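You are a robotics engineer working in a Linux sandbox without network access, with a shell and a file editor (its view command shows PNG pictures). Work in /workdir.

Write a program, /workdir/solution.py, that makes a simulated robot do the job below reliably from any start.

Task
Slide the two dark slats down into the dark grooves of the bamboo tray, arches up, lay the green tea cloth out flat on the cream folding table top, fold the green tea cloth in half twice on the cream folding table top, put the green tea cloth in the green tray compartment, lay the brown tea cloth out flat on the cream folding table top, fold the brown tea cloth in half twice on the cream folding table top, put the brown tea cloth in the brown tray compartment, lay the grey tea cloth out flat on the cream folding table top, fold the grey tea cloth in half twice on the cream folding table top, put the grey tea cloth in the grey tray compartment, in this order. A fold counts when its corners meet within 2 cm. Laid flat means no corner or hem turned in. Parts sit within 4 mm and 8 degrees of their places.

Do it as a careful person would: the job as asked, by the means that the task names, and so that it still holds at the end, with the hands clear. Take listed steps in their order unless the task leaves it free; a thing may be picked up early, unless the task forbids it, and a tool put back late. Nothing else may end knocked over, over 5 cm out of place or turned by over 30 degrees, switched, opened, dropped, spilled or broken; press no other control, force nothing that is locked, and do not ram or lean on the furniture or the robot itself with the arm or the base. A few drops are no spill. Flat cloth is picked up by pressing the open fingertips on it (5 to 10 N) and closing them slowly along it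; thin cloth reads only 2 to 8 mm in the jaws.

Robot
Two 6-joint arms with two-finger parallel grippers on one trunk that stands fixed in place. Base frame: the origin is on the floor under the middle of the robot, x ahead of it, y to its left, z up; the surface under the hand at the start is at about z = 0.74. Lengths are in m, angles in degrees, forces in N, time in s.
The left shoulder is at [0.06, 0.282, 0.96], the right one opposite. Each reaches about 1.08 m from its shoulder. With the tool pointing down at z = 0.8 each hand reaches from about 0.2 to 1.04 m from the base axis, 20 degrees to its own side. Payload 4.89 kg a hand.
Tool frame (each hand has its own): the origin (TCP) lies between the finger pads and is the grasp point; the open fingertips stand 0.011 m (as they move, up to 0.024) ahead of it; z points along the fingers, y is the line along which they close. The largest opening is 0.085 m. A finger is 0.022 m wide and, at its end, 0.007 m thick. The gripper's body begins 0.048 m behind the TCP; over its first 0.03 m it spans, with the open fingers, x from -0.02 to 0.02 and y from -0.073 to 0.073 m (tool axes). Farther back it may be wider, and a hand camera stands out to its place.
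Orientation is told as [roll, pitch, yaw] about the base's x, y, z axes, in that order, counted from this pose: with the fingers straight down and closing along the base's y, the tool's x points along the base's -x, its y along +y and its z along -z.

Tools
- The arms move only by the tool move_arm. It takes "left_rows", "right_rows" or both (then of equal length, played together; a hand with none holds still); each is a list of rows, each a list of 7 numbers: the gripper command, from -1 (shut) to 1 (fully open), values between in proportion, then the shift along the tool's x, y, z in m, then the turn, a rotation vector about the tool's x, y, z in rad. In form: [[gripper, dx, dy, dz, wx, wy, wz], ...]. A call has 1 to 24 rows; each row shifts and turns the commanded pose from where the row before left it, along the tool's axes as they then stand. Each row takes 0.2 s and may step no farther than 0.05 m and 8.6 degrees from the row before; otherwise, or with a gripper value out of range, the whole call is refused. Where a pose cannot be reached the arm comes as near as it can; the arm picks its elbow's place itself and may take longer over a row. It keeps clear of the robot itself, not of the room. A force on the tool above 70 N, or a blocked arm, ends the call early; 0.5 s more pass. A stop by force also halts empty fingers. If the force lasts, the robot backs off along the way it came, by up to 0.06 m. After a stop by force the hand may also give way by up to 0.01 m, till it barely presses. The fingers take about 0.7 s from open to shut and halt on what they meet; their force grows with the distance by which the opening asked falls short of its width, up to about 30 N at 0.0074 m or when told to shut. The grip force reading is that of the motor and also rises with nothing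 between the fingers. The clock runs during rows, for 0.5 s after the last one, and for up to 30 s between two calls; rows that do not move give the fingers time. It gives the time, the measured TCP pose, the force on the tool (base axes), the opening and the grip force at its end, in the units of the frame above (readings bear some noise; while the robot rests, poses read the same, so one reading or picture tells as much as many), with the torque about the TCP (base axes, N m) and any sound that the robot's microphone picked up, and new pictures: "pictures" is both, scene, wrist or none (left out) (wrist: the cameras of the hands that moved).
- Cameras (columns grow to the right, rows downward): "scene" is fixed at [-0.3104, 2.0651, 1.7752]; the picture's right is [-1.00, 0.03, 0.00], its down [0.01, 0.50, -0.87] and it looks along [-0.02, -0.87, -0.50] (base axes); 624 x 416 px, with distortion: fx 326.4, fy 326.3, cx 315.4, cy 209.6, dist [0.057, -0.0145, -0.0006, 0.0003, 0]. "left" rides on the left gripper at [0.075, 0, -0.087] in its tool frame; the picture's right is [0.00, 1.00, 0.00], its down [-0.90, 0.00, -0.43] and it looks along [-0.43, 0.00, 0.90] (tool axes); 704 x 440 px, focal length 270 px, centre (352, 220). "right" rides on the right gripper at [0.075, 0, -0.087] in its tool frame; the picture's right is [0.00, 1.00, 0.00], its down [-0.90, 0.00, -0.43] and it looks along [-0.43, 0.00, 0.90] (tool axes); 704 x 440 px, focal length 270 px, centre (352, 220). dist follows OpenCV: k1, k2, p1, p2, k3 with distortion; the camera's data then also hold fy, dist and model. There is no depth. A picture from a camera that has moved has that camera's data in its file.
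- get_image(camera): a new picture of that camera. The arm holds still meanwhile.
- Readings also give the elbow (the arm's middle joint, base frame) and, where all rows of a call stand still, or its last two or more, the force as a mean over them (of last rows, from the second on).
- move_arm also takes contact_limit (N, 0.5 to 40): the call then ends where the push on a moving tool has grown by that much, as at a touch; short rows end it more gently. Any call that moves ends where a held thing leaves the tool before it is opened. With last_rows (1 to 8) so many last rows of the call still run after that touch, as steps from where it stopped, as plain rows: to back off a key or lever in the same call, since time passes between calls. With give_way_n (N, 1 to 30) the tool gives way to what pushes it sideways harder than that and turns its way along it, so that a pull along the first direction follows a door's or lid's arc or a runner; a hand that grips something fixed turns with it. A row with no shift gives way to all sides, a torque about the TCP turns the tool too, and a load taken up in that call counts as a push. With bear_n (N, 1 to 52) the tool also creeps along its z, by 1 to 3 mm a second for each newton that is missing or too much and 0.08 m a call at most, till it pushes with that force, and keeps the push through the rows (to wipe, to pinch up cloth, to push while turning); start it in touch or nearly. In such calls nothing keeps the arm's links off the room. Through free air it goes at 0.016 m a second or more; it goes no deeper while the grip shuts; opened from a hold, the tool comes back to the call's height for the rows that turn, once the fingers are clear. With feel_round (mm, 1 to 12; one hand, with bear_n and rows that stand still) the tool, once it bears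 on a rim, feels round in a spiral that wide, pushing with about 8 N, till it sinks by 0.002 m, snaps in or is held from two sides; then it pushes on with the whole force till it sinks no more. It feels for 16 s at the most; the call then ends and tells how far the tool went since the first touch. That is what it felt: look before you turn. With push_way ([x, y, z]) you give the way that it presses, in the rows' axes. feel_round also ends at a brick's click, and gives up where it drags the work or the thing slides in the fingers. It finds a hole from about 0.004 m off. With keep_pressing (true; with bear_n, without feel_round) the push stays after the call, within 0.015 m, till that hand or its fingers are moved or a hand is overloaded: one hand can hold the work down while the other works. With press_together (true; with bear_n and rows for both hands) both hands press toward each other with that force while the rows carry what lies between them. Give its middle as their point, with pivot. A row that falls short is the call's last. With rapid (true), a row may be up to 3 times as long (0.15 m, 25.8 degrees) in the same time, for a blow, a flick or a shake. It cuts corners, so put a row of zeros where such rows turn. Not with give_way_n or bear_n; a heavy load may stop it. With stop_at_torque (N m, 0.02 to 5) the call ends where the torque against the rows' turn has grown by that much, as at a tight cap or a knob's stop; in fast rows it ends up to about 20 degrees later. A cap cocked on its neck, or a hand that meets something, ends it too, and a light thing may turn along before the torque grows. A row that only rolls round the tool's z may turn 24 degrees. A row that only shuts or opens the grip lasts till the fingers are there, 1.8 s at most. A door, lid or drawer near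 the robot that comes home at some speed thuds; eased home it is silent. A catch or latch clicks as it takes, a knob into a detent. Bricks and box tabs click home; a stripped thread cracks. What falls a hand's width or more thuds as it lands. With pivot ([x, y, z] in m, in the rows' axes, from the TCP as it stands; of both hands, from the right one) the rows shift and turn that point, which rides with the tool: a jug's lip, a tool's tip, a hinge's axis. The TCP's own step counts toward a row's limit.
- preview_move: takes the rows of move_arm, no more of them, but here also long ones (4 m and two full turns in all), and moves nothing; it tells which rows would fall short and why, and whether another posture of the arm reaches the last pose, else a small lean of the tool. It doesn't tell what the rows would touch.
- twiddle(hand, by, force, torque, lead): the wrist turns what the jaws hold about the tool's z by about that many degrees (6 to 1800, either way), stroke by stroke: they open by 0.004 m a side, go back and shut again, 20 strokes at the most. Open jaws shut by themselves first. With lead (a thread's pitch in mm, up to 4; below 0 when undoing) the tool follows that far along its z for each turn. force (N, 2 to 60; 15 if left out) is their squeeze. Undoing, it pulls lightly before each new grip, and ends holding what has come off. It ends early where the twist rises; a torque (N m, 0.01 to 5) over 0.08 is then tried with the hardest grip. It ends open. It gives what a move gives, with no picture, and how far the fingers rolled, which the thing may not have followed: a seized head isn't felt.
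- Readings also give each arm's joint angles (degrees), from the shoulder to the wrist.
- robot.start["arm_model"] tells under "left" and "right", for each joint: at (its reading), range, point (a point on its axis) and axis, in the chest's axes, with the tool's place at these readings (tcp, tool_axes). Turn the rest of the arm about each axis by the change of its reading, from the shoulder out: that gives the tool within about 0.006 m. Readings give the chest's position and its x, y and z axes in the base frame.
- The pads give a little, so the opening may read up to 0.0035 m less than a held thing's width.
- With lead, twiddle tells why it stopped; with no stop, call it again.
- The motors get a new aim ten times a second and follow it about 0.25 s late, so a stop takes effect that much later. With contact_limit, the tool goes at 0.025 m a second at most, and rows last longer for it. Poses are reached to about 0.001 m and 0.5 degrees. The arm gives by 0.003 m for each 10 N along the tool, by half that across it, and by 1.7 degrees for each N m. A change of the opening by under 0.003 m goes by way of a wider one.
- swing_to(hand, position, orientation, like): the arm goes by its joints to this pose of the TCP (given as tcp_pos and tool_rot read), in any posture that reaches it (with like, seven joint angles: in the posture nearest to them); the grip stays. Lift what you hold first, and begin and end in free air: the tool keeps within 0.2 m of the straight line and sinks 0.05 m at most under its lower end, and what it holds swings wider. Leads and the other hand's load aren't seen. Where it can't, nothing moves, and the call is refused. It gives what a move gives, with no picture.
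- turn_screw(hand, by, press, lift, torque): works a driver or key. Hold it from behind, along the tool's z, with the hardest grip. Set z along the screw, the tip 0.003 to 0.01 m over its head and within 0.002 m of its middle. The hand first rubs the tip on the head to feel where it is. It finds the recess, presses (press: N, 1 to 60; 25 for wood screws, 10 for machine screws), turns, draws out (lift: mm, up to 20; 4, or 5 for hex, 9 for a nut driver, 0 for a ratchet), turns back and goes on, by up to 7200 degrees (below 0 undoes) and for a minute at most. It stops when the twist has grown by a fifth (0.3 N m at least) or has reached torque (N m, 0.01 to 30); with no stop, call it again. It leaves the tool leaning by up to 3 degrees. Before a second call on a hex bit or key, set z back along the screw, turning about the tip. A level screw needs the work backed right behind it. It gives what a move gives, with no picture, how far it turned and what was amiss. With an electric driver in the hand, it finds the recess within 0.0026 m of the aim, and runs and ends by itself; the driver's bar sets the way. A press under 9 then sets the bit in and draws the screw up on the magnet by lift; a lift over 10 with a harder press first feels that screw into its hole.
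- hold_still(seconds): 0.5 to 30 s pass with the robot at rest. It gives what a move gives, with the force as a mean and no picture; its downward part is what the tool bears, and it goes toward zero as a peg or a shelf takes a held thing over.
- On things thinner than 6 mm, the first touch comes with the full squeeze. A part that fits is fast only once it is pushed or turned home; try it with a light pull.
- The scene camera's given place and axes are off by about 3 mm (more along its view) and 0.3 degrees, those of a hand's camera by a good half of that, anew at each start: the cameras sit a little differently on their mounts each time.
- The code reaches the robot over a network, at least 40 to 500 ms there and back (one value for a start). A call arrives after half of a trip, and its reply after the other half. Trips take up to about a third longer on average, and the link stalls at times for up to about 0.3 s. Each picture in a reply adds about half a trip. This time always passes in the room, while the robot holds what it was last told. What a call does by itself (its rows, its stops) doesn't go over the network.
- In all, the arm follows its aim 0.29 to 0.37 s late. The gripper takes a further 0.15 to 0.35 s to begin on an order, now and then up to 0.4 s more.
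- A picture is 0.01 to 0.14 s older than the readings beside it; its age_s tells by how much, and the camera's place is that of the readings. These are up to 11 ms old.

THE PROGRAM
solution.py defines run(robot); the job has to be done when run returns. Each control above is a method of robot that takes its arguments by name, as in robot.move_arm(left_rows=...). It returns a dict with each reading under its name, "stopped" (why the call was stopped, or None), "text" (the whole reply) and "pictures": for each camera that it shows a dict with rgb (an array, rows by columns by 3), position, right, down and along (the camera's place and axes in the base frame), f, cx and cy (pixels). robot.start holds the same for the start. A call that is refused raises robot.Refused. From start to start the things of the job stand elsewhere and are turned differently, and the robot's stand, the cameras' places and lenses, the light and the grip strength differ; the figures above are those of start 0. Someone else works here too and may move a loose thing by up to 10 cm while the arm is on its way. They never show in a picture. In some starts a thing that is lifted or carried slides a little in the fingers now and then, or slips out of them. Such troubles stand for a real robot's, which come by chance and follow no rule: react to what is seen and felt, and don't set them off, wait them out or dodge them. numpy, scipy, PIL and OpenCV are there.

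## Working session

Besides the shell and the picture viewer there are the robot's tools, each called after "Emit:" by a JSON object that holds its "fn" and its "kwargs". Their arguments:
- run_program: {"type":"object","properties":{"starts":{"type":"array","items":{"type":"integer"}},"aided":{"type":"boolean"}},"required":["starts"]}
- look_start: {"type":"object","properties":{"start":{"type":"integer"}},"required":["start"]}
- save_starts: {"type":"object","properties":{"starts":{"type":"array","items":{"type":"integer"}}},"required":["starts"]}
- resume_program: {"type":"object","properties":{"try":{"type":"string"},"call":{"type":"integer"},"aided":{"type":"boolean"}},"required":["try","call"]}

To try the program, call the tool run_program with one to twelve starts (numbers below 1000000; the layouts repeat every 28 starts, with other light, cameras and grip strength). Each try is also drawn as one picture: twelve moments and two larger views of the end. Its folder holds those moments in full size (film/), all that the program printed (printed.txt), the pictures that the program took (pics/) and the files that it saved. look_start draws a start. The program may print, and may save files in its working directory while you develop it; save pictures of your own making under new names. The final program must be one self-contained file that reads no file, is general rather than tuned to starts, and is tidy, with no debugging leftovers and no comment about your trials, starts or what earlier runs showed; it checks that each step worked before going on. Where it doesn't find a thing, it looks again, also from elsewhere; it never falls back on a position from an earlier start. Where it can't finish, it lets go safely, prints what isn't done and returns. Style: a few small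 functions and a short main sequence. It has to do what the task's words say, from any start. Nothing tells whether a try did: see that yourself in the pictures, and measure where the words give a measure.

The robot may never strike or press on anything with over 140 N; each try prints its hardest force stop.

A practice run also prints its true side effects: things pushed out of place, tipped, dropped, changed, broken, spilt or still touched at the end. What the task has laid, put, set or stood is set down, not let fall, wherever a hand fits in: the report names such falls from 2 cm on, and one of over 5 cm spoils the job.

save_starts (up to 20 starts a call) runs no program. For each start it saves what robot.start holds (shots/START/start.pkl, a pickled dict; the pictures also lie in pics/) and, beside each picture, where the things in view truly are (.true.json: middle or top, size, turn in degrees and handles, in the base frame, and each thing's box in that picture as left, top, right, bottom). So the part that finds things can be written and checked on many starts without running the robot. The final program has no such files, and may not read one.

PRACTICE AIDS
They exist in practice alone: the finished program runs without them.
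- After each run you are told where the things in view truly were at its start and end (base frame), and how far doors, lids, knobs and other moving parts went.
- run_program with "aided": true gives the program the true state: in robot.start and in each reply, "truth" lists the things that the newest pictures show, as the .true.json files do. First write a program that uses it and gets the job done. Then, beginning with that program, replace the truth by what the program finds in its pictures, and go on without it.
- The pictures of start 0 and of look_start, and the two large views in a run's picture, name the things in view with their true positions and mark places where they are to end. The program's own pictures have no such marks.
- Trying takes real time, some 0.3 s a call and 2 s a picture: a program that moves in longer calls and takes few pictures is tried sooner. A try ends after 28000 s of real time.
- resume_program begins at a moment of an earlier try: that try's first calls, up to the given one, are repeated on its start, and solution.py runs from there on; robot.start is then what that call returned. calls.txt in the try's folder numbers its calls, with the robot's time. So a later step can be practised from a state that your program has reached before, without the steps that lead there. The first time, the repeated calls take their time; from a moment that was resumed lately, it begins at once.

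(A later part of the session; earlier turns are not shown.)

```bash
cd /workdir; ls; wc -l solution.py dev/*.py; tail -60 solution.py; cat build.sh
```

```text
__pycache__
brief.py
build.sh
crease.py
crop.py
cs.py
cyc.py
cyc2.py
cz.py
dd.py
dev
dev_bak10
dev_bak11
dev_bak12
dev_bak13
dev_bak14
dev_bak15
dev_bak16
dev_bak17
dev_bak8
dev_bak9
fake.py
fake2.py
faketest.py
kk.py
kn.py
ks.py
layv.py
lib.py
lst.py
off.py
old
pairs.py
pics
pin2.py
pk.py
pw.py
reach.py
runs
s28.py
seq.py
sheet.py
shots
skew.py
slog.py
solution.py
sq.py
start0
sub.py
summ.py
summ2.py
t1.py
td.py
tr.py
tray2.py
tri.py
tt.py
v
zoom.py
  1772 solution.py
    55 dev/dbg.py
    28 dev/e1.py
    45 dev/e10.py
    40 dev/e11.py
    13 dev/e12.py
    34 dev/e13.py
    35 dev/e14.py
    42 dev/e15.py
    30 dev/e16.py
    20 dev/e17.py
    24 dev/e18.py
    85 dev/e19.py
    40 dev/e2.py
    40 dev/e20.py
     5 dev/e21.py
    20 dev/e22.py
    24 dev/e23.py
    24 dev/e24.py
    23 dev/e3.py
   140 dev/e4.py
    56 dev/e5.py
    67 dev/e6.py
    11 dev/e7.py
    54 dev/e8.py
    87 dev/e9.py
    96 dev/lib0.py
   215 dev/old_p4.py
   230 dev/p0_motion.py
   154 dev/p1_view.py
    94 dev/p1b_survey.py
   197 dev/p1c_slats.py
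   129 dev/p2_scene.py
    85 dev/p3_clothsee.py
   461 dev/p4_cloth.py
   253 dev/p5_fold.py
    90 dev/p6_main.py
  4818 total
def keep(tag, **data):
    _LOG[1] += 1
    for v in data.values():
        if isinstance(v, dict) and 'rgb' in v: pass
    pickle.dump(data, open(f'k{_LOG[1]:03d}_{tag}.pkl', 'wb'))
    return f'k{_LOG[1]:03d}_{tag}'
def draw(name, cloth, marks=(), corners=()):
    pl = cloth.plan; im = pl.rgb * (205 / np.percentile(pl.rgb[pl.seen], 88)); im[~pl.seen] *= 0.6
    im = np.ascontiguousarray(np.clip(im, 0, 255).astype(np.uint8)[..., ::-1])
    P = lambda xy: tuple(int(v) for v in np.round((np.array(xy)[:2] - pl.origin) / pl.cell))
    if cloth.outline is not None:
        for p in cloth.outline[::4]: im[P(p)[1], P(p)[0]] = (0, 255, 255)
    for c in corners:
        col = (0, 0, 255) if c.score > 0.45 else (255, 0, 0)
        cv2.putText(im, f'{min(c.score,.99):.2f}'[1:], P(c.xy + 0.022 * unit(c.xy - cloth.outline.mean(0)) + [-0.014, 0.005]), 0, 0.55, col, 2)
    for m in marks:
        if len(m) == 6:
            c = m[:2] - 0.011 * unit(m[4:]) * min(1, np.hypot(*m[4:]) / 10)
            for sg in (1, -1): q = c + sg * (PINCH / 2 + 0.0035) * heading(m[3] + 90); cv2.line(im, P(q - 0.011 * heading(m[3])), P(q + 0.011 * heading(m[3])), (255, 0, 255), 2)
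        else: cv2.circle(im, P(m), 4, (255, 0, 255), 2)
    cv2.imwrite(name + '.jpg', im)
def truth(reply, name): return [x for x in reply['truth'] if x['name'] == name]
TAUT, FORCE = True, 10
def side_photo(arms, scene, sq):
    if sq.outline is None: return
    box = box_round(sq.outline, 45)
    if box.size.max() > 0.18: return
    p = pose(box.place(box.size[0] / 2 - 0.03, -0.025), 0.05, box.angle - 180, -45 * box.axes[0])
    arms.travel({'left': p}, {'left': OPEN}, clear=0.09); arms.move({'left': [p]}, rest=1); log(keep('end', pic=arms.picture('left'), box=vars(box)))
    arms.travel({'left': scene.park['left']})
    p = pose(box.place(0.02, -box.size[1] / 2 + 0.03), 0.05, box.angle + 90, 45 * box.axes[1])
    arms.travel({'right': p}, {'right': OPEN}, clear=0.09); arms.move({'right': [p]}, rest=1); log(keep('side', pic=arms.picture('right'), box=vars(box)))
CAP = 1e9
class Cap(Exception): pass
def check_time(arms):
    if arms.reply['time_s'] > CAP: raise Cap()

ORDER = list(range(311, 323))
_run = run
def run(robot):
    global check_time, variant, put_away, approved
    n = ORDER.index(START()) if START() in ORDER else 1
    log(time.ctime()); t0 = time.time(); late = lambda m: time.time() - t0 > m * 60
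    def check_time(arms):
        if late(66): raise Trouble('cap')
    away, count, ok = put_away, [0], approved
    def approved(arms, scene, cloth, apart):
        global MEET
        MEET = 0.026 if scene.tray.holds(cloth.box.centre) else 0.0235
        return ok(arms, scene, cloth, apart)
    def variant():
        global CARRY
        count[0] += 1; CARRY = 'SH'[(n + count[0]) % 2]
        log('VARIANT', 'C', CARRY)
        if late(67): raise Trouble('cap')
    def put_away(arms, scene, colour):
        if late(60): raise Trouble('cap')
        away(arms, scene, colour)
    _run(robot)
    log(time.ctime())
#!/bin/bash
# build.sh tail.py : debug build
cat dev/p[0-9]*.py dev/dbg.py "$@" > solution.py && python3 -m py_compile solution.py
```

```bash
cd /workdir; ls runs | tail -15
```

```text
027_start296
027_start297
027_start298
028_start299
028_start300
028_start301
028_start302
028_start303
028_start304
028_start305
028_start306
028_start307
028_start308
028_start309
028_start310
```

Emit:
{"fn": "run_program", "kwargs": {"starts": [311,312,313,314,315,316,317,318,319,320,321,322], "aided": true}}

```text
start 311: the program ran to its end; ended at 911 s after 408 calls; force stops 0; side effects: none; picture: runs/029_start311/film.png
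truly, at the start (base frame, m): bamboo tray middle [0.628, -0.225, 0.756], turned 45.0 degrees; dark slat middle [0.448, -0.021, 0.761], turned -135.0 degrees; dark slat middle [0.412, 0.01, 0.765], turned -135.0 degrees; green tea cloth middle [0.734, 0.107, 0.758]; cream folding table top top [0.957, 0.188, 0.74], turned -135.0 degrees; green tray compartment top [0.745, -0.341, 0.747], turned 45.0 degrees; brown tea cloth middle [0.847, -0.025, 0.758]; brown tray compartment top [0.628, -0.225, 0.747], turned 45.0 degrees; grey tea cloth middle [0.961, -0.15, 0.761]; grey tray compartment top [0.51, -0.109, 0.747], turned 45.0 degrees; narrow basket middle [0.846, -0.019, 0.757], turned -139.0 degrees
truly, at the end (base frame, m): bamboo tray middle [0.626, -0.228, 0.756], turned 46.0 degrees; dark slat middle [0.686, -0.285, 0.768], turned -134.0 degrees; dark slat middle [0.567, -0.17, 0.768], turned -134.0 degrees; green tea cloth middle [0.663, 0.153, 0.745]; cream folding table top top [0.957, 0.188, 0.74], turned -135.0 degrees; green tray compartment top [0.745, -0.343, 0.747], turned 46.0 degrees; brown tea cloth middle [0.97, 0.288, 0.758]; brown tray compartment top [0.626, -0.228, 0.747], turned 46.0 degrees; grey tea cloth middle [1.092, 0.17, 0.761]; grey tray compartment top [0.507, -0.113, 0.747], turned 46.0 degrees
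Stopped: cap. Not done: putting the green cloth away, putting the brown cloth away, putting the grey cloth away, putting the basket back

start 312: the program ran to its end; ended at 1079 s after 498 calls; force stops 0; side effects: none; picture: runs/029_start312/film.png
truly, at the start (base frame, m): bamboo tray middle [0.655, -0.245, 0.756], turned -136.0 degrees; dark slat middle [0.419, 0.003, 0.765], turned -135.0 degrees; dark slat middle [0.447, -0.025, 0.765], turned -135.0 degrees; green tea cloth middle [0.692, 0.057, 0.758]; cream folding table top top [0.992, 0.152, 0.74], turned -135.0 degrees; green tray compartment top [0.54, -0.127, 0.747], turned -136.0 degrees; brown tea cloth middle [0.803, -0.077, 0.758]; brown tray compartment top [0.655, -0.245, 0.747], turned -136.0 degrees; grey tea cloth middle [0.914, -0.205, 0.761]; grey tray compartment top [0.769, -0.364, 0.747], turned -136.0 degrees; narrow basket middle [0.801, -0.071, 0.757], turned -140.0 degrees
truly, at the end (base frame, m): bamboo tray middle [0.656, -0.242, 0.756], turned -136.0 degrees; dark slat middle [0.599, -0.183, 0.768], turned -136.0 degrees; dark slat middle [0.714, -0.302, 0.768], turned -136.0 degrees; green tea cloth middle [0.677, 0.114, 0.742]; cream folding table top top [0.992, 0.152, 0.74], turned -135.0 degrees; green tray compartment top [0.542, -0.124, 0.747], turned -136.0 degrees; brown tea cloth middle [1.01, 0.256, 0.758]; brown tray compartment top [0.656, -0.242, 0.747], turned -136.0 degrees; grey tea cloth middle [1.131, 0.138, 0.761]; grey tray compartment top [0.771, -0.361, 0.747], turned -136.0 degrees
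Stopped: cap. Not done: putting the green cloth away, putting the brown cloth away, putting the grey cloth away, putting the basket back

start 313: the program ran to its end; ended at 982 s after 497 calls; force stops 0; side effects: none; picture: runs/029_start313/film.png
truly, at the start (base frame, m): bamboo tray middle [0.683, -0.207, 0.756], turned -135.0 degrees; dark slat middle [0.442, 0.061, 0.761], turned -137.0 degrees; dark slat middle [0.482, 0.01, 0.765], turned -135.0 degrees; green tea cloth middle [0.715, 0.19, 0.758]; cream folding table top top [1.028, 0.188, 0.74], turned -135.0 degrees; green tray compartment top [0.566, -0.091, 0.747], turned -135.0 degrees; brown tea cloth middle [0.825, 0.055, 0.758]; brown tray compartment top [0.683, -0.207, 0.747], turned -135.0 degrees; grey tea cloth middle [0.936, -0.073, 0.761]; grey tray compartment top [0.8, -0.323, 0.747], turned -135.0 degrees; narrow basket middle [0.824, 0.061, 0.757], turned -140.0 degrees
truly, at the end (base frame, m): bamboo tray middle [0.687, -0.207, 0.756], turned -135.0 degrees; dark slat middle [0.629, -0.149, 0.768], turned -134.0 degrees; dark slat middle [0.746, -0.264, 0.768], turned -135.0 degrees; green tea cloth middle [0.739, 0.1, 0.749]; cream folding table top top [1.028, 0.188, 0.74], turned -135.0 degrees; green tray compartment top [0.569, -0.091, 0.747], turned -135.0 degrees; brown tea cloth middle [1.045, 0.29, 0.758]; brown tray compartment top [0.687, -0.207, 0.747], turned -135.0 degrees; grey tea cloth middle [1.167, 0.173, 0.761]; grey tray compartment top [0.804, -0.323, 0.747], turned -135.0 degrees
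Stopped: cap. Not done: putting the green cloth away, putting the brown cloth away, putting the grey cloth away, putting the basket back

start 314: the program ran to its end; ended at 1045 s after 523 calls; force stops 0; side effects: none; picture: runs/029_start314/film.png
truly, at the start (base frame, m): bamboo tray middle [0.647, -0.238, 0.756], turned -136.0 degrees; dark slat middle [0.39, 0.009, 0.761], turned -136.0 degrees; dark slat middle [0.447, -0.025, 0.765], turned -135.0 degrees; green tea cloth middle [0.593, 0.088, 0.758]; cream folding table top top [0.992, 0.152, 0.74], turned -135.0 degrees; green tray compartment top [0.532, -0.12, 0.747], turned -136.0 degrees; brown tea cloth middle [0.723, -0.027, 0.758]; brown tray compartment top [0.647, -0.238, 0.747], turned -136.0 degrees; grey tea cloth middle [0.853, -0.136, 0.761]; grey tray compartment top [0.762, -0.356, 0.747], turned -136.0 degrees; narrow basket middle [0.721, -0.022, 0.757], turned -131.0 degrees
truly, at the end (base frame, m): bamboo tray middle [0.646, -0.241, 0.756], turned -135.0 degrees; dark slat middle [0.588, -0.182, 0.768], turned -134.0 degrees; dark slat middle [0.705, -0.299, 0.768], turned -135.0 degrees; green tea cloth middle [0.527, -0.12, 0.754]; cream folding table top top [0.992, 0.152, 0.74], turned -135.0 degrees; green tray compartment top [0.528, -0.125, 0.747], turned -135.0 degrees; brown tea cloth middle [0.718, 0.093, 0.742]; brown tray compartment top [0.646, -0.241, 0.747], turned -135.0 degrees; grey tea cloth middle [1.133, 0.137, 0.761]; grey tray compartment top [0.763, -0.357, 0.747], turned -135.0 degrees
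Stopped: cap. Not done: putting the brown cloth away, putting the grey cloth away, putting the basket back

start 315: the program ran to its end; ended at 1006 s after 501 calls; force stops 0; side effects: none; picture: runs/029_start315/film.png
truly, at the start (base frame, m): bamboo tray middle [0.634, -0.222, 0.756], turned -134.0 degrees; dark slat middle [0.419, 0.003, 0.765], turned -135.0 degrees; dark slat middle [0.455, -0.018, 0.765], turned -135.0 degrees; green tea cloth middle [0.781, 0.092, 0.758]; cream folding table top top [0.992, 0.152, 0.74], turned -135.0 degrees; green tray compartment top [0.516, -0.106, 0.747], turned -134.0 degrees; brown tea cloth middle [0.864, -0.061, 0.758]; brown tray compartment top [0.634, -0.222, 0.747], turned -134.0 degrees; grey tea cloth middle [0.95, -0.207, 0.761]; grey tray compartment top [0.752, -0.338, 0.747], turned -134.0 degrees
truly, at the end (base frame, m): bamboo tray middle [0.636, -0.221, 0.756], turned -134.0 degrees; dark slat middle [0.577, -0.164, 0.768], turned -134.0 degrees; dark slat middle [0.695, -0.279, 0.768], turned -135.0 degrees; green tea cloth middle [0.729, 0.073, 0.748]; cream folding table top top [0.992, 0.152, 0.74], turned -135.0 degrees; green tray compartment top [0.518, -0.106, 0.747], turned -134.0 degrees; brown tea cloth middle [1.01, 0.26, 0.758]; brown tray compartment top [0.636, -0.221, 0.747], turned -134.0 degrees; grey tea cloth middle [1.132, 0.143, 0.761]; grey tray compartment top [0.754, -0.337, 0.747], turned -134.0 degrees
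Stopped: cap. Not done: putting the green cloth away, putting the brown cloth away, putting the grey cloth away, putting the basket back

start 316: the program ran to its end; ended at 925 s after 449 calls; force stops 0; side effects: none; picture: runs/029_start316/film.png
truly, at the start (base frame, m): bamboo tray middle [0.649, -0.233, 0.756], turned -135.0 degrees; dark slat middle [0.419, 0.003, 0.765], turned -135.0 degrees; dark slat middle [0.447, -0.025, 0.765], turned -135.0 degrees; green tea cloth middle [0.709, 0.145, 0.758]; cream folding table top top [0.992, 0.152, 0.74], turned -135.0 degrees; green tray compartment top [0.532, -0.117, 0.747], turned -135.0 degrees; brown tea cloth middle [0.803, -0.002, 0.758]; brown tray compartment top [0.649, -0.233, 0.747], turned -135.0 degrees; grey tea cloth middle [0.898, -0.142, 0.761]; grey tray compartment top [0.766, -0.349, 0.747], turned -135.0 degrees; narrow basket middle [0.802, 0.004, 0.757], turned -147.0 degrees
truly, at the end (base frame, m): bamboo tray middle [0.649, -0.236, 0.756], turned -135.0 degrees; dark slat middle [0.59, -0.178, 0.768], turned -135.0 degrees; dark slat middle [0.708, -0.293, 0.768], turned -135.0 degrees; green tea cloth middle [0.756, 0.025, 0.747]; cream folding table top top [0.992, 0.152, 0.74], turned -135.0 degrees; green tray compartment top [0.532, -0.119, 0.747], turned -135.0 degrees; brown tea cloth middle [1.009, 0.257, 0.758]; brown tray compartment top [0.649, -0.236, 0.747], turned -135.0 degrees; grey tea cloth middle [1.13, 0.139, 0.761]; grey tray compartment top [0.765, -0.352, 0.747], turned -135.0 degrees
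Stopped: cap. Not done: putting the green cloth away, putting the brown cloth away, putting the grey cloth away, putting the basket back

start 317: the program ran to its end; ended at 954 s after 472 calls; force stops 0; side effects: none; picture: runs/029_start317/film.png
truly, at the start (base frame, m): bamboo tray middle [0.658, -0.169, 0.756], turned -135.0 degrees; dark slat middle [0.397, 0.09, 0.761], turned -134.0 degrees; dark slat middle [0.461, 0.024, 0.761], turned -137.0 degrees; green tea cloth middle [0.705, 0.09, 0.758]; cream folding table top top [0.992, 0.223, 0.74], turned -135.0 degrees; green tray compartment top [0.542, -0.053, 0.747], turned -135.0 degrees; brown tea cloth middle [0.819, -0.043, 0.758]; brown tray compartment top [0.658, -0.169, 0.747], turned -135.0 degrees; grey tea cloth middle [0.932, -0.168, 0.761]; grey tray compartment top [0.775, -0.286, 0.747], turned -135.0 degrees; narrow basket middle [0.817, -0.037, 0.757], turned -139.0 degrees
truly, at the end (base frame, m): bamboo tray middle [0.659, -0.17, 0.756], turned -135.0 degrees; dark slat middle [0.601, -0.112, 0.768], turned -135.0 degrees; dark slat middle [0.718, -0.228, 0.768], turned -135.0 degrees; green tea cloth middle [0.679, 0.193, 0.743]; cream folding table top top [0.992, 0.223, 0.74], turned -135.0 degrees; green tray compartment top [0.542, -0.053, 0.747], turned -135.0 degrees; brown tea cloth middle [1.014, 0.329, 0.758]; brown tray compartment top [0.659, -0.17, 0.747], turned -135.0 degrees; grey tea cloth middle [1.135, 0.211, 0.761]; grey tray compartment top [0.776, -0.287, 0.747], turned -135.0 degrees
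Stopped: cap. Not done: putting the green cloth away, putting the brown cloth away, putting the grey cloth away, putting the basket back

start 318: the program ran to its end; ended at 915 s after 444 calls; force stops 0; side effects: none; picture: runs/029_start318/film.png
truly, at the start (base frame, m): bamboo tray middle [0.633, -0.227, 0.756], turned -136.0 degrees; dark slat middle [0.419, 0.003, 0.765], turned -135.0 degrees; dark slat middle [0.447, -0.025, 0.765], turned -135.0 degrees; green tea cloth middle [0.675, 0.103, 0.758]; cream folding table top top [0.992, 0.152, 0.74], turned -135.0 degrees; green tray compartment top [0.518, -0.109, 0.747], turned -136.0 degrees; brown tea cloth middle [0.821, 0.008, 0.758]; brown tray compartment top [0.633, -0.227, 0.747], turned -136.0 degrees; grey tea cloth middle [0.965, -0.08, 0.761]; grey tray compartment top [0.748, -0.345, 0.747], turned -136.0 degrees
truly, at the end (base frame, m): bamboo tray middle [0.633, -0.227, 0.756], turned -136.0 degrees; dark slat middle [0.576, -0.169, 0.768], turned -136.0 degrees; dark slat middle [0.691, -0.286, 0.768], turned -136.0 degrees; green tea cloth middle [0.518, -0.112, 0.753]; green tray compartment top [0.518, -0.109, 0.747], turned -136.0 degrees; brown tea cloth middle [1.011, 0.253, 0.758]; brown tray compartment top [0.633, -0.227, 0.747], turned -136.0 degrees; grey tea cloth middle [1.133, 0.135, 0.761]; grey tray compartment top [0.748, -0.346, 0.747], turned -136.0 degrees; narrow basket middle [1.009, 0.259, 0.757], turned -135.0 degrees
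Stopped: cap. Not done: putting the brown cloth away, putting the grey cloth away, putting the basket back

start 319: the program ran to its end; ended at 1003 s after 514 calls; force stops 0; side effects: none; picture: runs/029_start319/film.png
truly, at the start (base frame, m): bamboo tray middle [0.591, -0.171, 0.756], turned -135.0 degrees; dark slat middle [0.348, 0.074, 0.765], turned -135.0 degrees; dark slat middle [0.376, 0.045, 0.765], turned -135.0 degrees; green tea cloth middle [0.623, 0.243, 0.758]; cream folding table top top [0.922, 0.223, 0.74], turned -135.0 degrees; green tray compartment top [0.475, -0.055, 0.747], turned -135.0 degrees; brown tea cloth middle [0.72, 0.098, 0.758]; brown tray compartment top [0.591, -0.171, 0.747], turned -135.0 degrees; grey tea cloth middle [0.818, -0.04, 0.761]; grey tray compartment top [0.708, -0.288, 0.747], turned -135.0 degrees; narrow basket middle [0.719, 0.104, 0.757], turned -146.0 degrees
truly, at the end (base frame, m): bamboo tray middle [0.592, -0.171, 0.756], turned -135.0 degrees; dark slat middle [0.533, -0.113, 0.768], turned -135.0 degrees; dark slat middle [0.65, -0.23, 0.768], turned -135.0 degrees; green tea cloth middle [0.484, -0.051, 0.753]; cream folding table top top [0.922, 0.223, 0.74], turned -135.0 degrees; green tray compartment top [0.475, -0.055, 0.747], turned -135.0 degrees; brown tea cloth middle [0.944, 0.336, 0.758]; brown tray compartment top [0.592, -0.171, 0.747], turned -135.0 degrees; grey tea cloth middle [1.066, 0.218, 0.761]; grey tray compartment top [0.708, -0.288, 0.747], turned -135.0 degrees; narrow basket middle [0.942, 0.341, 0.757], turned -135.0 degrees
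Stopped: cap. Not done: putting the brown cloth away, putting the grey cloth away, putting the basket back

start 320: the program ran to its end; ended at 1085 s after 572 calls; force stops 0; side effects: none; picture: runs/029_start320/film.png
truly, at the start (base frame, m): bamboo tray middle [0.615, -0.194, 0.756], turned -135.0 degrees; dark slat middle [0.383, 0.038, 0.765], turned -135.0 degrees; dark slat middle [0.412, 0.01, 0.765], turned -135.0 degrees; green tea cloth middle [0.692, 0.138, 0.758]; cream folding table top top [0.957, 0.188, 0.74], turned -135.0 degrees; green tray compartment top [0.499, -0.077, 0.747], turned -135.0 degrees; brown tea cloth middle [0.815, 0.015, 0.758]; brown tray compartment top [0.615, -0.194, 0.747], turned -135.0 degrees; grey tea cloth middle [0.939, -0.101, 0.761]; grey tray compartment top [0.732, -0.31, 0.747], turned -135.0 degrees
truly, at the end (base frame, m): bamboo tray middle [0.615, -0.194, 0.756], turned -135.0 degrees; dark slat middle [0.557, -0.135, 0.768], turned -135.0 degrees; dark slat middle [0.673, -0.252, 0.768], turned -135.0 degrees; green tea cloth middle [0.504, -0.078, 0.753]; cream folding table top top [0.957, 0.188, 0.74], turned -135.0 degrees; green tray compartment top [0.498, -0.077, 0.747], turned -135.0 degrees; brown tea cloth middle [0.621, -0.192, 0.754]; brown tray compartment top [0.615, -0.194, 0.747], turned -135.0 degrees; grey tea cloth middle [1.103, 0.178, 0.761]; grey tray compartment top [0.732, -0.31, 0.747], turned -135.0 degrees; narrow basket middle [0.98, 0.302, 0.757], turned -135.0 degrees
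Stopped: cap. Not done: putting the grey cloth away, putting the basket back

start 321: the program ran to its end; ended at 1093 s after 478 calls; force stops 0; side effects: none; picture: runs/029_start321/film.png
truly, at the start (base frame, m): bamboo tray middle [0.644, -0.241, 0.756], turned -136.0 degrees; dark slat middle [0.419, 0.003, 0.765], turned -135.0 degrees; dark slat middle [0.447, -0.025, 0.765], turned -135.0 degrees; green tea cloth middle [0.78, 0.086, 0.758]; cream folding table top top [0.992, 0.152, 0.74], turned -135.0 degrees; green tray compartment top [0.528, -0.124, 0.747], turned -136.0 degrees; brown tea cloth middle [0.886, -0.053, 0.758]; brown tray compartment top [0.644, -0.241, 0.747], turned -136.0 degrees; grey tea cloth middle [0.993, -0.184, 0.761]; grey tray compartment top [0.759, -0.359, 0.747], turned -136.0 degrees
truly, at the end (base frame, m): bamboo tray middle [0.643, -0.244, 0.756], turned -136.0 degrees; dark slat middle [0.585, -0.186, 0.768], turned -136.0 degrees; dark slat middle [0.701, -0.303, 0.768], turned -136.0 degrees; green tea cloth middle [0.533, -0.124, 0.753]; cream folding table top top [0.992, 0.152, 0.74], turned -135.0 degrees; green tray compartment top [0.528, -0.126, 0.747], turned -136.0 degrees; brown tea cloth middle [0.727, 0.057, 0.745]; brown tray compartment top [0.643, -0.244, 0.747], turned -136.0 degrees; grey tea cloth middle [1.131, 0.128, 0.761]; grey tray compartment top [0.758, -0.363, 0.747], turned -136.0 degrees
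Stopped: cap. Not done: putting the brown cloth away, putting the grey cloth away, putting the basket back

start 322: the program ran to its end; ended at 948 s after 478 calls; force stops 0; side effects: none; picture: runs/029_start322/film.png
truly, at the start (base frame, m): bamboo tray middle [0.615, -0.123, 0.756], turned -135.0 degrees; dark slat middle [0.383, 0.109, 0.765], turned -135.0 degrees; dark slat middle [0.412, 0.081, 0.765], turned -135.0 degrees; green tea cloth middle [0.601, 0.172, 0.758]; cream folding table top top [0.957, 0.258, 0.74], turned -135.0 degrees; green tray compartment top [0.499, -0.006, 0.747], turned -135.0 degrees; brown tea cloth middle [0.731, 0.056, 0.758]; brown tray compartment top [0.615, -0.123, 0.747], turned -135.0 degrees; grey tea cloth middle [0.861, -0.052, 0.761]; grey tray compartment top [0.732, -0.24, 0.747], turned -135.0 degrees; narrow basket middle [0.729, 0.062, 0.757], turned -131.0 degrees
truly, at the end (base frame, m): bamboo tray middle [0.614, -0.122, 0.756], turned -135.0 degrees; dark slat middle [0.556, -0.064, 0.768], turned -135.0 degrees; dark slat middle [0.672, -0.18, 0.768], turned -135.0 degrees; green tea cloth middle [0.707, 0.196, 0.751]; cream folding table top top [0.957, 0.258, 0.74], turned -135.0 degrees; green tray compartment top [0.497, -0.006, 0.747], turned -135.0 degrees; brown tea cloth middle [0.982, 0.371, 0.758]; brown tray compartment top [0.614, -0.122, 0.747], turned -135.0 degrees; grey tea cloth middle [1.103, 0.253, 0.761]; grey tray compartment top [0.731, -0.239, 0.747], turned -135.0 degrees
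Stopped: cap. Not done: putting the green cloth away, putting the brown cloth away, putting the grey cloth away, putting the basket back
```

```bash
cd /workdir; cp solution.py /workdir/debug29.py; cat s28.py; python3 s28.py 029
```

```text
import sys,glob,re
for d in sorted(glob.glob(f'runs/{sys.argv[1]}_start*')):
    o=d[-3:]+':'; lifts=0; inf=False
    for l in open(d+'/log.txt'):
        w=l.split()
        if not w: continue
        if w[0] in('pair','single'): lifts+=1
        elif w[0]=='FLAT': o+=f'\n   [{lifts} lifts] t{float(w[1]):.0f}'; lifts=0; inf=True
        elif w[0]=='VARIANT': o+=' '+''.join(w[1:])
        elif w[0]=='pinch' and inf: o+=' p'+'/'.join(re.findall(r'[\d.]+',l))
        elif w[0]=='rect?' and inf: o+=' r'+'x'.join(re.findall(r'\d+',l)[:2])
        elif len(w)>1 and w[1]=='area' and inf: o+=' '+w[0][:4]
        elif len(w)>1 and w[1]=='SPREAD': o+=' S'+w[4]
        elif len(w)>1 and w[1]=='intray': o+=f' tray({w[0][:4]} {float(w[2]):.0f},{float(w[3]):.0f})'
        elif w[0] in('OPENOUT','PLACED','CAUGHT','stretch','scoop'): o+=' '+w[0]
        elif w[0]=='flat?': inf=False
    print(o,f'[{lifts}]')
311:
   [10 lifts] t520 CH p2.5/1.8 k036 r265x133 S31 OPENOUT p2.5 k037 [11]
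312:
   [3 lifts] t278 CS p2.2/2.4 k022 r254x129 S9 p3.6/2.4 k024 r139x131 S31 OPENOUT p2.2 k025
   [3 lifts] t490 CH p2.3/2.4 k034 r253x129 S5 p4.0/2.9 k036 r135x129 S27 OPENOUT p2.9 k037 [10]
313:
   [5 lifts] t375 CH p2.4/2.0 k031 r253x129 S5 p7.7/2.6 k032 r247x130 stretch k033 r250x129 S3 p3.2/2.9 k035 r127x132 S13 scoop p8.5 k038 r131x129 S10 scoop p8.2 k039 r127x133 S9 scoop p7.6 k040 r132x127 S9 scoop p2.3 k041 r131x126 S22 scoop p2.0 k042 r125x130 S25 OPENOUT p2.6 k043
   [6 lifts] t771 CS p2.0/2.2 k054 r258x128 S16 p7.3/2.3 k055 r251x127 S2 p3.8/2.6 k057 r128x131 S3 k060 r128x133 S5 scoop p3.6 tray(k061 133,0) r134x148 S47 OPENOUT p2.3 k062 [2]
314:
   [2 lifts] t312 CS p2.4/2.5 k026 r259x126 S19 p8.7/4.3 k027 r254x132 S8 p3.4/3.7 k029 r139x139 S28 OPENOUT p2.5 k030
   [3 lifts] t549 CH p2.3/2.1 k041 r261x132 S22 p8.5/3.2 k042 r248x134 S14 p8.4/2.9 k043 r247x141 stretch k044 r255x139 S24 OPENOUT p3.8 p2.4 k045
   [4 lifts] t814 CS p2.5/2.3 k054 r257x129 S13 p3.7/1.9 k056 r133x136 S12 k059 r128x133 S9 scoop p2.6 k060 r126x135 S11 scoop p3.3 tray(k061 127,0) r126x135 S21 PLACED p2.1 k065
   [2 lifts] t1041 CH [0]
315:
   [3 lifts] t245 CH p2.4/2.5 k023 r254x127 S8 p3.5/3.9 k025 r132x140 S51 OPENOUT p2.3 k026
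   [2 lifts] t387 CS p2.5/2.5 k030 r254x129 S8 p3.8/4.6 k032 r127x134 S24 OPENOUT p2.4 k033
   [3 lifts] t588 CH p2.4/2.5 k040 r254x130 S8 p8.3/2.4 k041 r245x130 stretch k042 r253x129 S5 p8.0/3.3 k043 r240x135 stretch k044 r249x130 S5 p6.1/3.0 k046 r135x135 S17 scoop p6.0 k049 r132x138 S22 scoop p2.6 k050 r132x140 S25 OPENOUT p2.6 k051
   [3 lifts] t876 CS p2.2/2.7 k058 r254x125 S9 p4.5/6.2 k060 r128x139 S15 k063 r127x139 S14 scoop p2.0 k064 r124x142 S23 scoop p1.9 k065 r125x144 S26 OPENOUT p2.4 k066 [0]
316:
   [2 lifts] t207 CS p2.0/2.3 k021 r262x130 S24 OPENOUT p3.3 p2.0 k022
   [2 lifts] t361 CH p2.5/2.2 k028 r255x132 S10 p7.1/4.1 k029 r240x130 stretch k030 r256x130 S12 p2.3/4.9 k031 r240x132 stretch k032 r255x129 S10 p3.0/3.3 k034 r144x135 S37 OPENOUT p2.4 k035
   [6 lifts] t700 CS p2.6/2.2 k045 r262x134 S24 OPENOUT p2.0 k046 [5]
317:
   [8 lifts] t477 CH p2.7/2.4 k037 r252x127 S3 p5.6/3.0 k039 r128x137 S47 OPENOUT p6.2 p2.3 k040 [10]
318:
   [3 lifts] t273 CS p2.1/1.9 k024 r252x126 S5 p1.9/2.2 k025 r243x126 stretch k026 r252x123 S3 p8.5/4.1 k027 r247x124 stretch k028 r252x124 S4 p2.2/3.9 k029 r246x127 stretch k030 r252x125 S4 p6.9/3.3 k031 r246x123 stretch k032 r252x124 S5 p3.2/3.3 k034 r138x134 S40 OPENOUT p2.2 k035
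   [2 lifts] t522 CH p2.5/2.0 k038 r252x126 S5 p4.7/3.0 k040 r131x131 S24 OPENOUT p2.0 k041
   [5 lifts] t797 CS p2.0/1.9 k051 r252x129 S4 p4.7/2.0 k053 r131x131 S8 k056 r130x132 S10 scoop p2.6 k057 r132x131 S10 scoop p3.3 tray(k058 134,0) r135x131 S16 PLACED [0]
319:
   [2 lifts] t214 CH p2.8/2.5 k022 r258x128 S15 p4.3/3.7 k024 r137x133 S33 OPENOUT p2.5 k025
   [2 lifts] t371 CS p2.7/2.4 k030 r253x129 S7 p8.4/4.2 k031 r235x128 stretch k032 r251x126 S3 p8.9/3.0 k033 r249x124 S-3 p8.2/3.9 k034 r233x125 stretch k035 r251x125 S2 p4.1/3.4 k037 r138x130 S35 OPENOUT p2.2 k038
   [3 lifts] t613 CH p2.8/2.8 k043 r254x129 S7 p9.6/1.9 k044 r240x130 stretch k045 r250x132 S9 p7.9/2.1 k046 r245x134 stretch k047 r250x132 S9 p3.0/3.1 k049 r139x132 S20 scoop p2.4 k052 r142x134 S7 scoop p3.5 tray(k053 141,0) r145x138 S42 OPENOUT p2.0 k054
   [2 lifts] t861 CS p2.5/2.9 k059 r252x130 S5 p3.5/2.6 k061 r138x130 S3 k064 r137x132 S3 scoop p8.2 k065 r134x131 S3 scoop p8.9 k066 r130x134 S2 scoop p8.9 k067 r129x136 S7 scoop p3.3 tray(k068 135,0) r132x139 S5 PLACED [0]
320:
   [4 lifts] t276 CS p2.1/2.3 k026 r253x129 S6 p2.0/1.9 k027 r241x130 stretch k028 r249x131 S7 p4.7/1.9 k030 r124x136 S4 k033 r127x135 S5 scoop p2.9 tray(k034 138,0) r135x139 S19 PLACED p2.6 k038
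   [4 lifts] t586 CH p1.9/2.3 k046 r252x124 S5 p3.9/2.9 k048 r126x130 S5 scoop p2.8 tray(k051 134,0) r133x137 S42 OPENOUT p1.8 k052
   [7 lifts] t952 CS p2.4/2.4 k069 r251x128 S3 p2.2/2.4 k070 r234x126 stretch k071 r250x128 S1 p3.8/2.4 k073 r138x134 S9 k076 r140x134 S8 scoop p2.0 k077 r138x137 S12 scoop p3.2 tray(k078 133,0) r142x142 S16 PLACED [0]
321:
   [2 lifts] t228 CH p2.0/1.9 k021 r254x127 S9 p5.9/2.9 k023 r139x126 S34 OPENOUT p2.3 k024
   [4 lifts] t494 CS p2.2/2.2 k034 r257x124 S14 p2.9/2.4 k036 r136x125 S15 k039 r135x126 S14 scoop p2.3 k040 r138x129 S7 scoop p3.3 tray(k041 129,0) r141x127 S25 PLACED p1.9 k045
   [3 lifts] t786 CH p2.5/2.2 k050 r250x129 S3 p3.8/2.2 k052 r137x133 S35 OPENOUT p2.6 k053
   [4 lifts] t1007 CS p1.8/2.7 k059 r253x125 S5 p3.9/1.8 k061 r132x132 S33 OPENOUT p1.6 k062 [0]
322:
   [3 lifts] t252 CS p1.9/2.0 k022 r254x136 S17 p3.5/2.7 k024 r134x141 S10 k027 r134x142 S11 scoop p1.9 k028 r133x137 S36 OPENOUT p3.6 p3.1 p0.5 p2.6 k029
   [3 lifts] t511 CH p2.0/2.4 k036 r253x130 S7 p7.9/2.3 k037 r247x131 S6 p4.4/3.3 k039 r129x129 S8 scoop p8.5 k042 r127x132 S5 scoop p8.6 k043 r127x131 S7 scoop p8.6 k044 r127x132 S9 scoop p2.0 k045 r132x151 S51 OPENOUT p2.0 k046 [8]
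```

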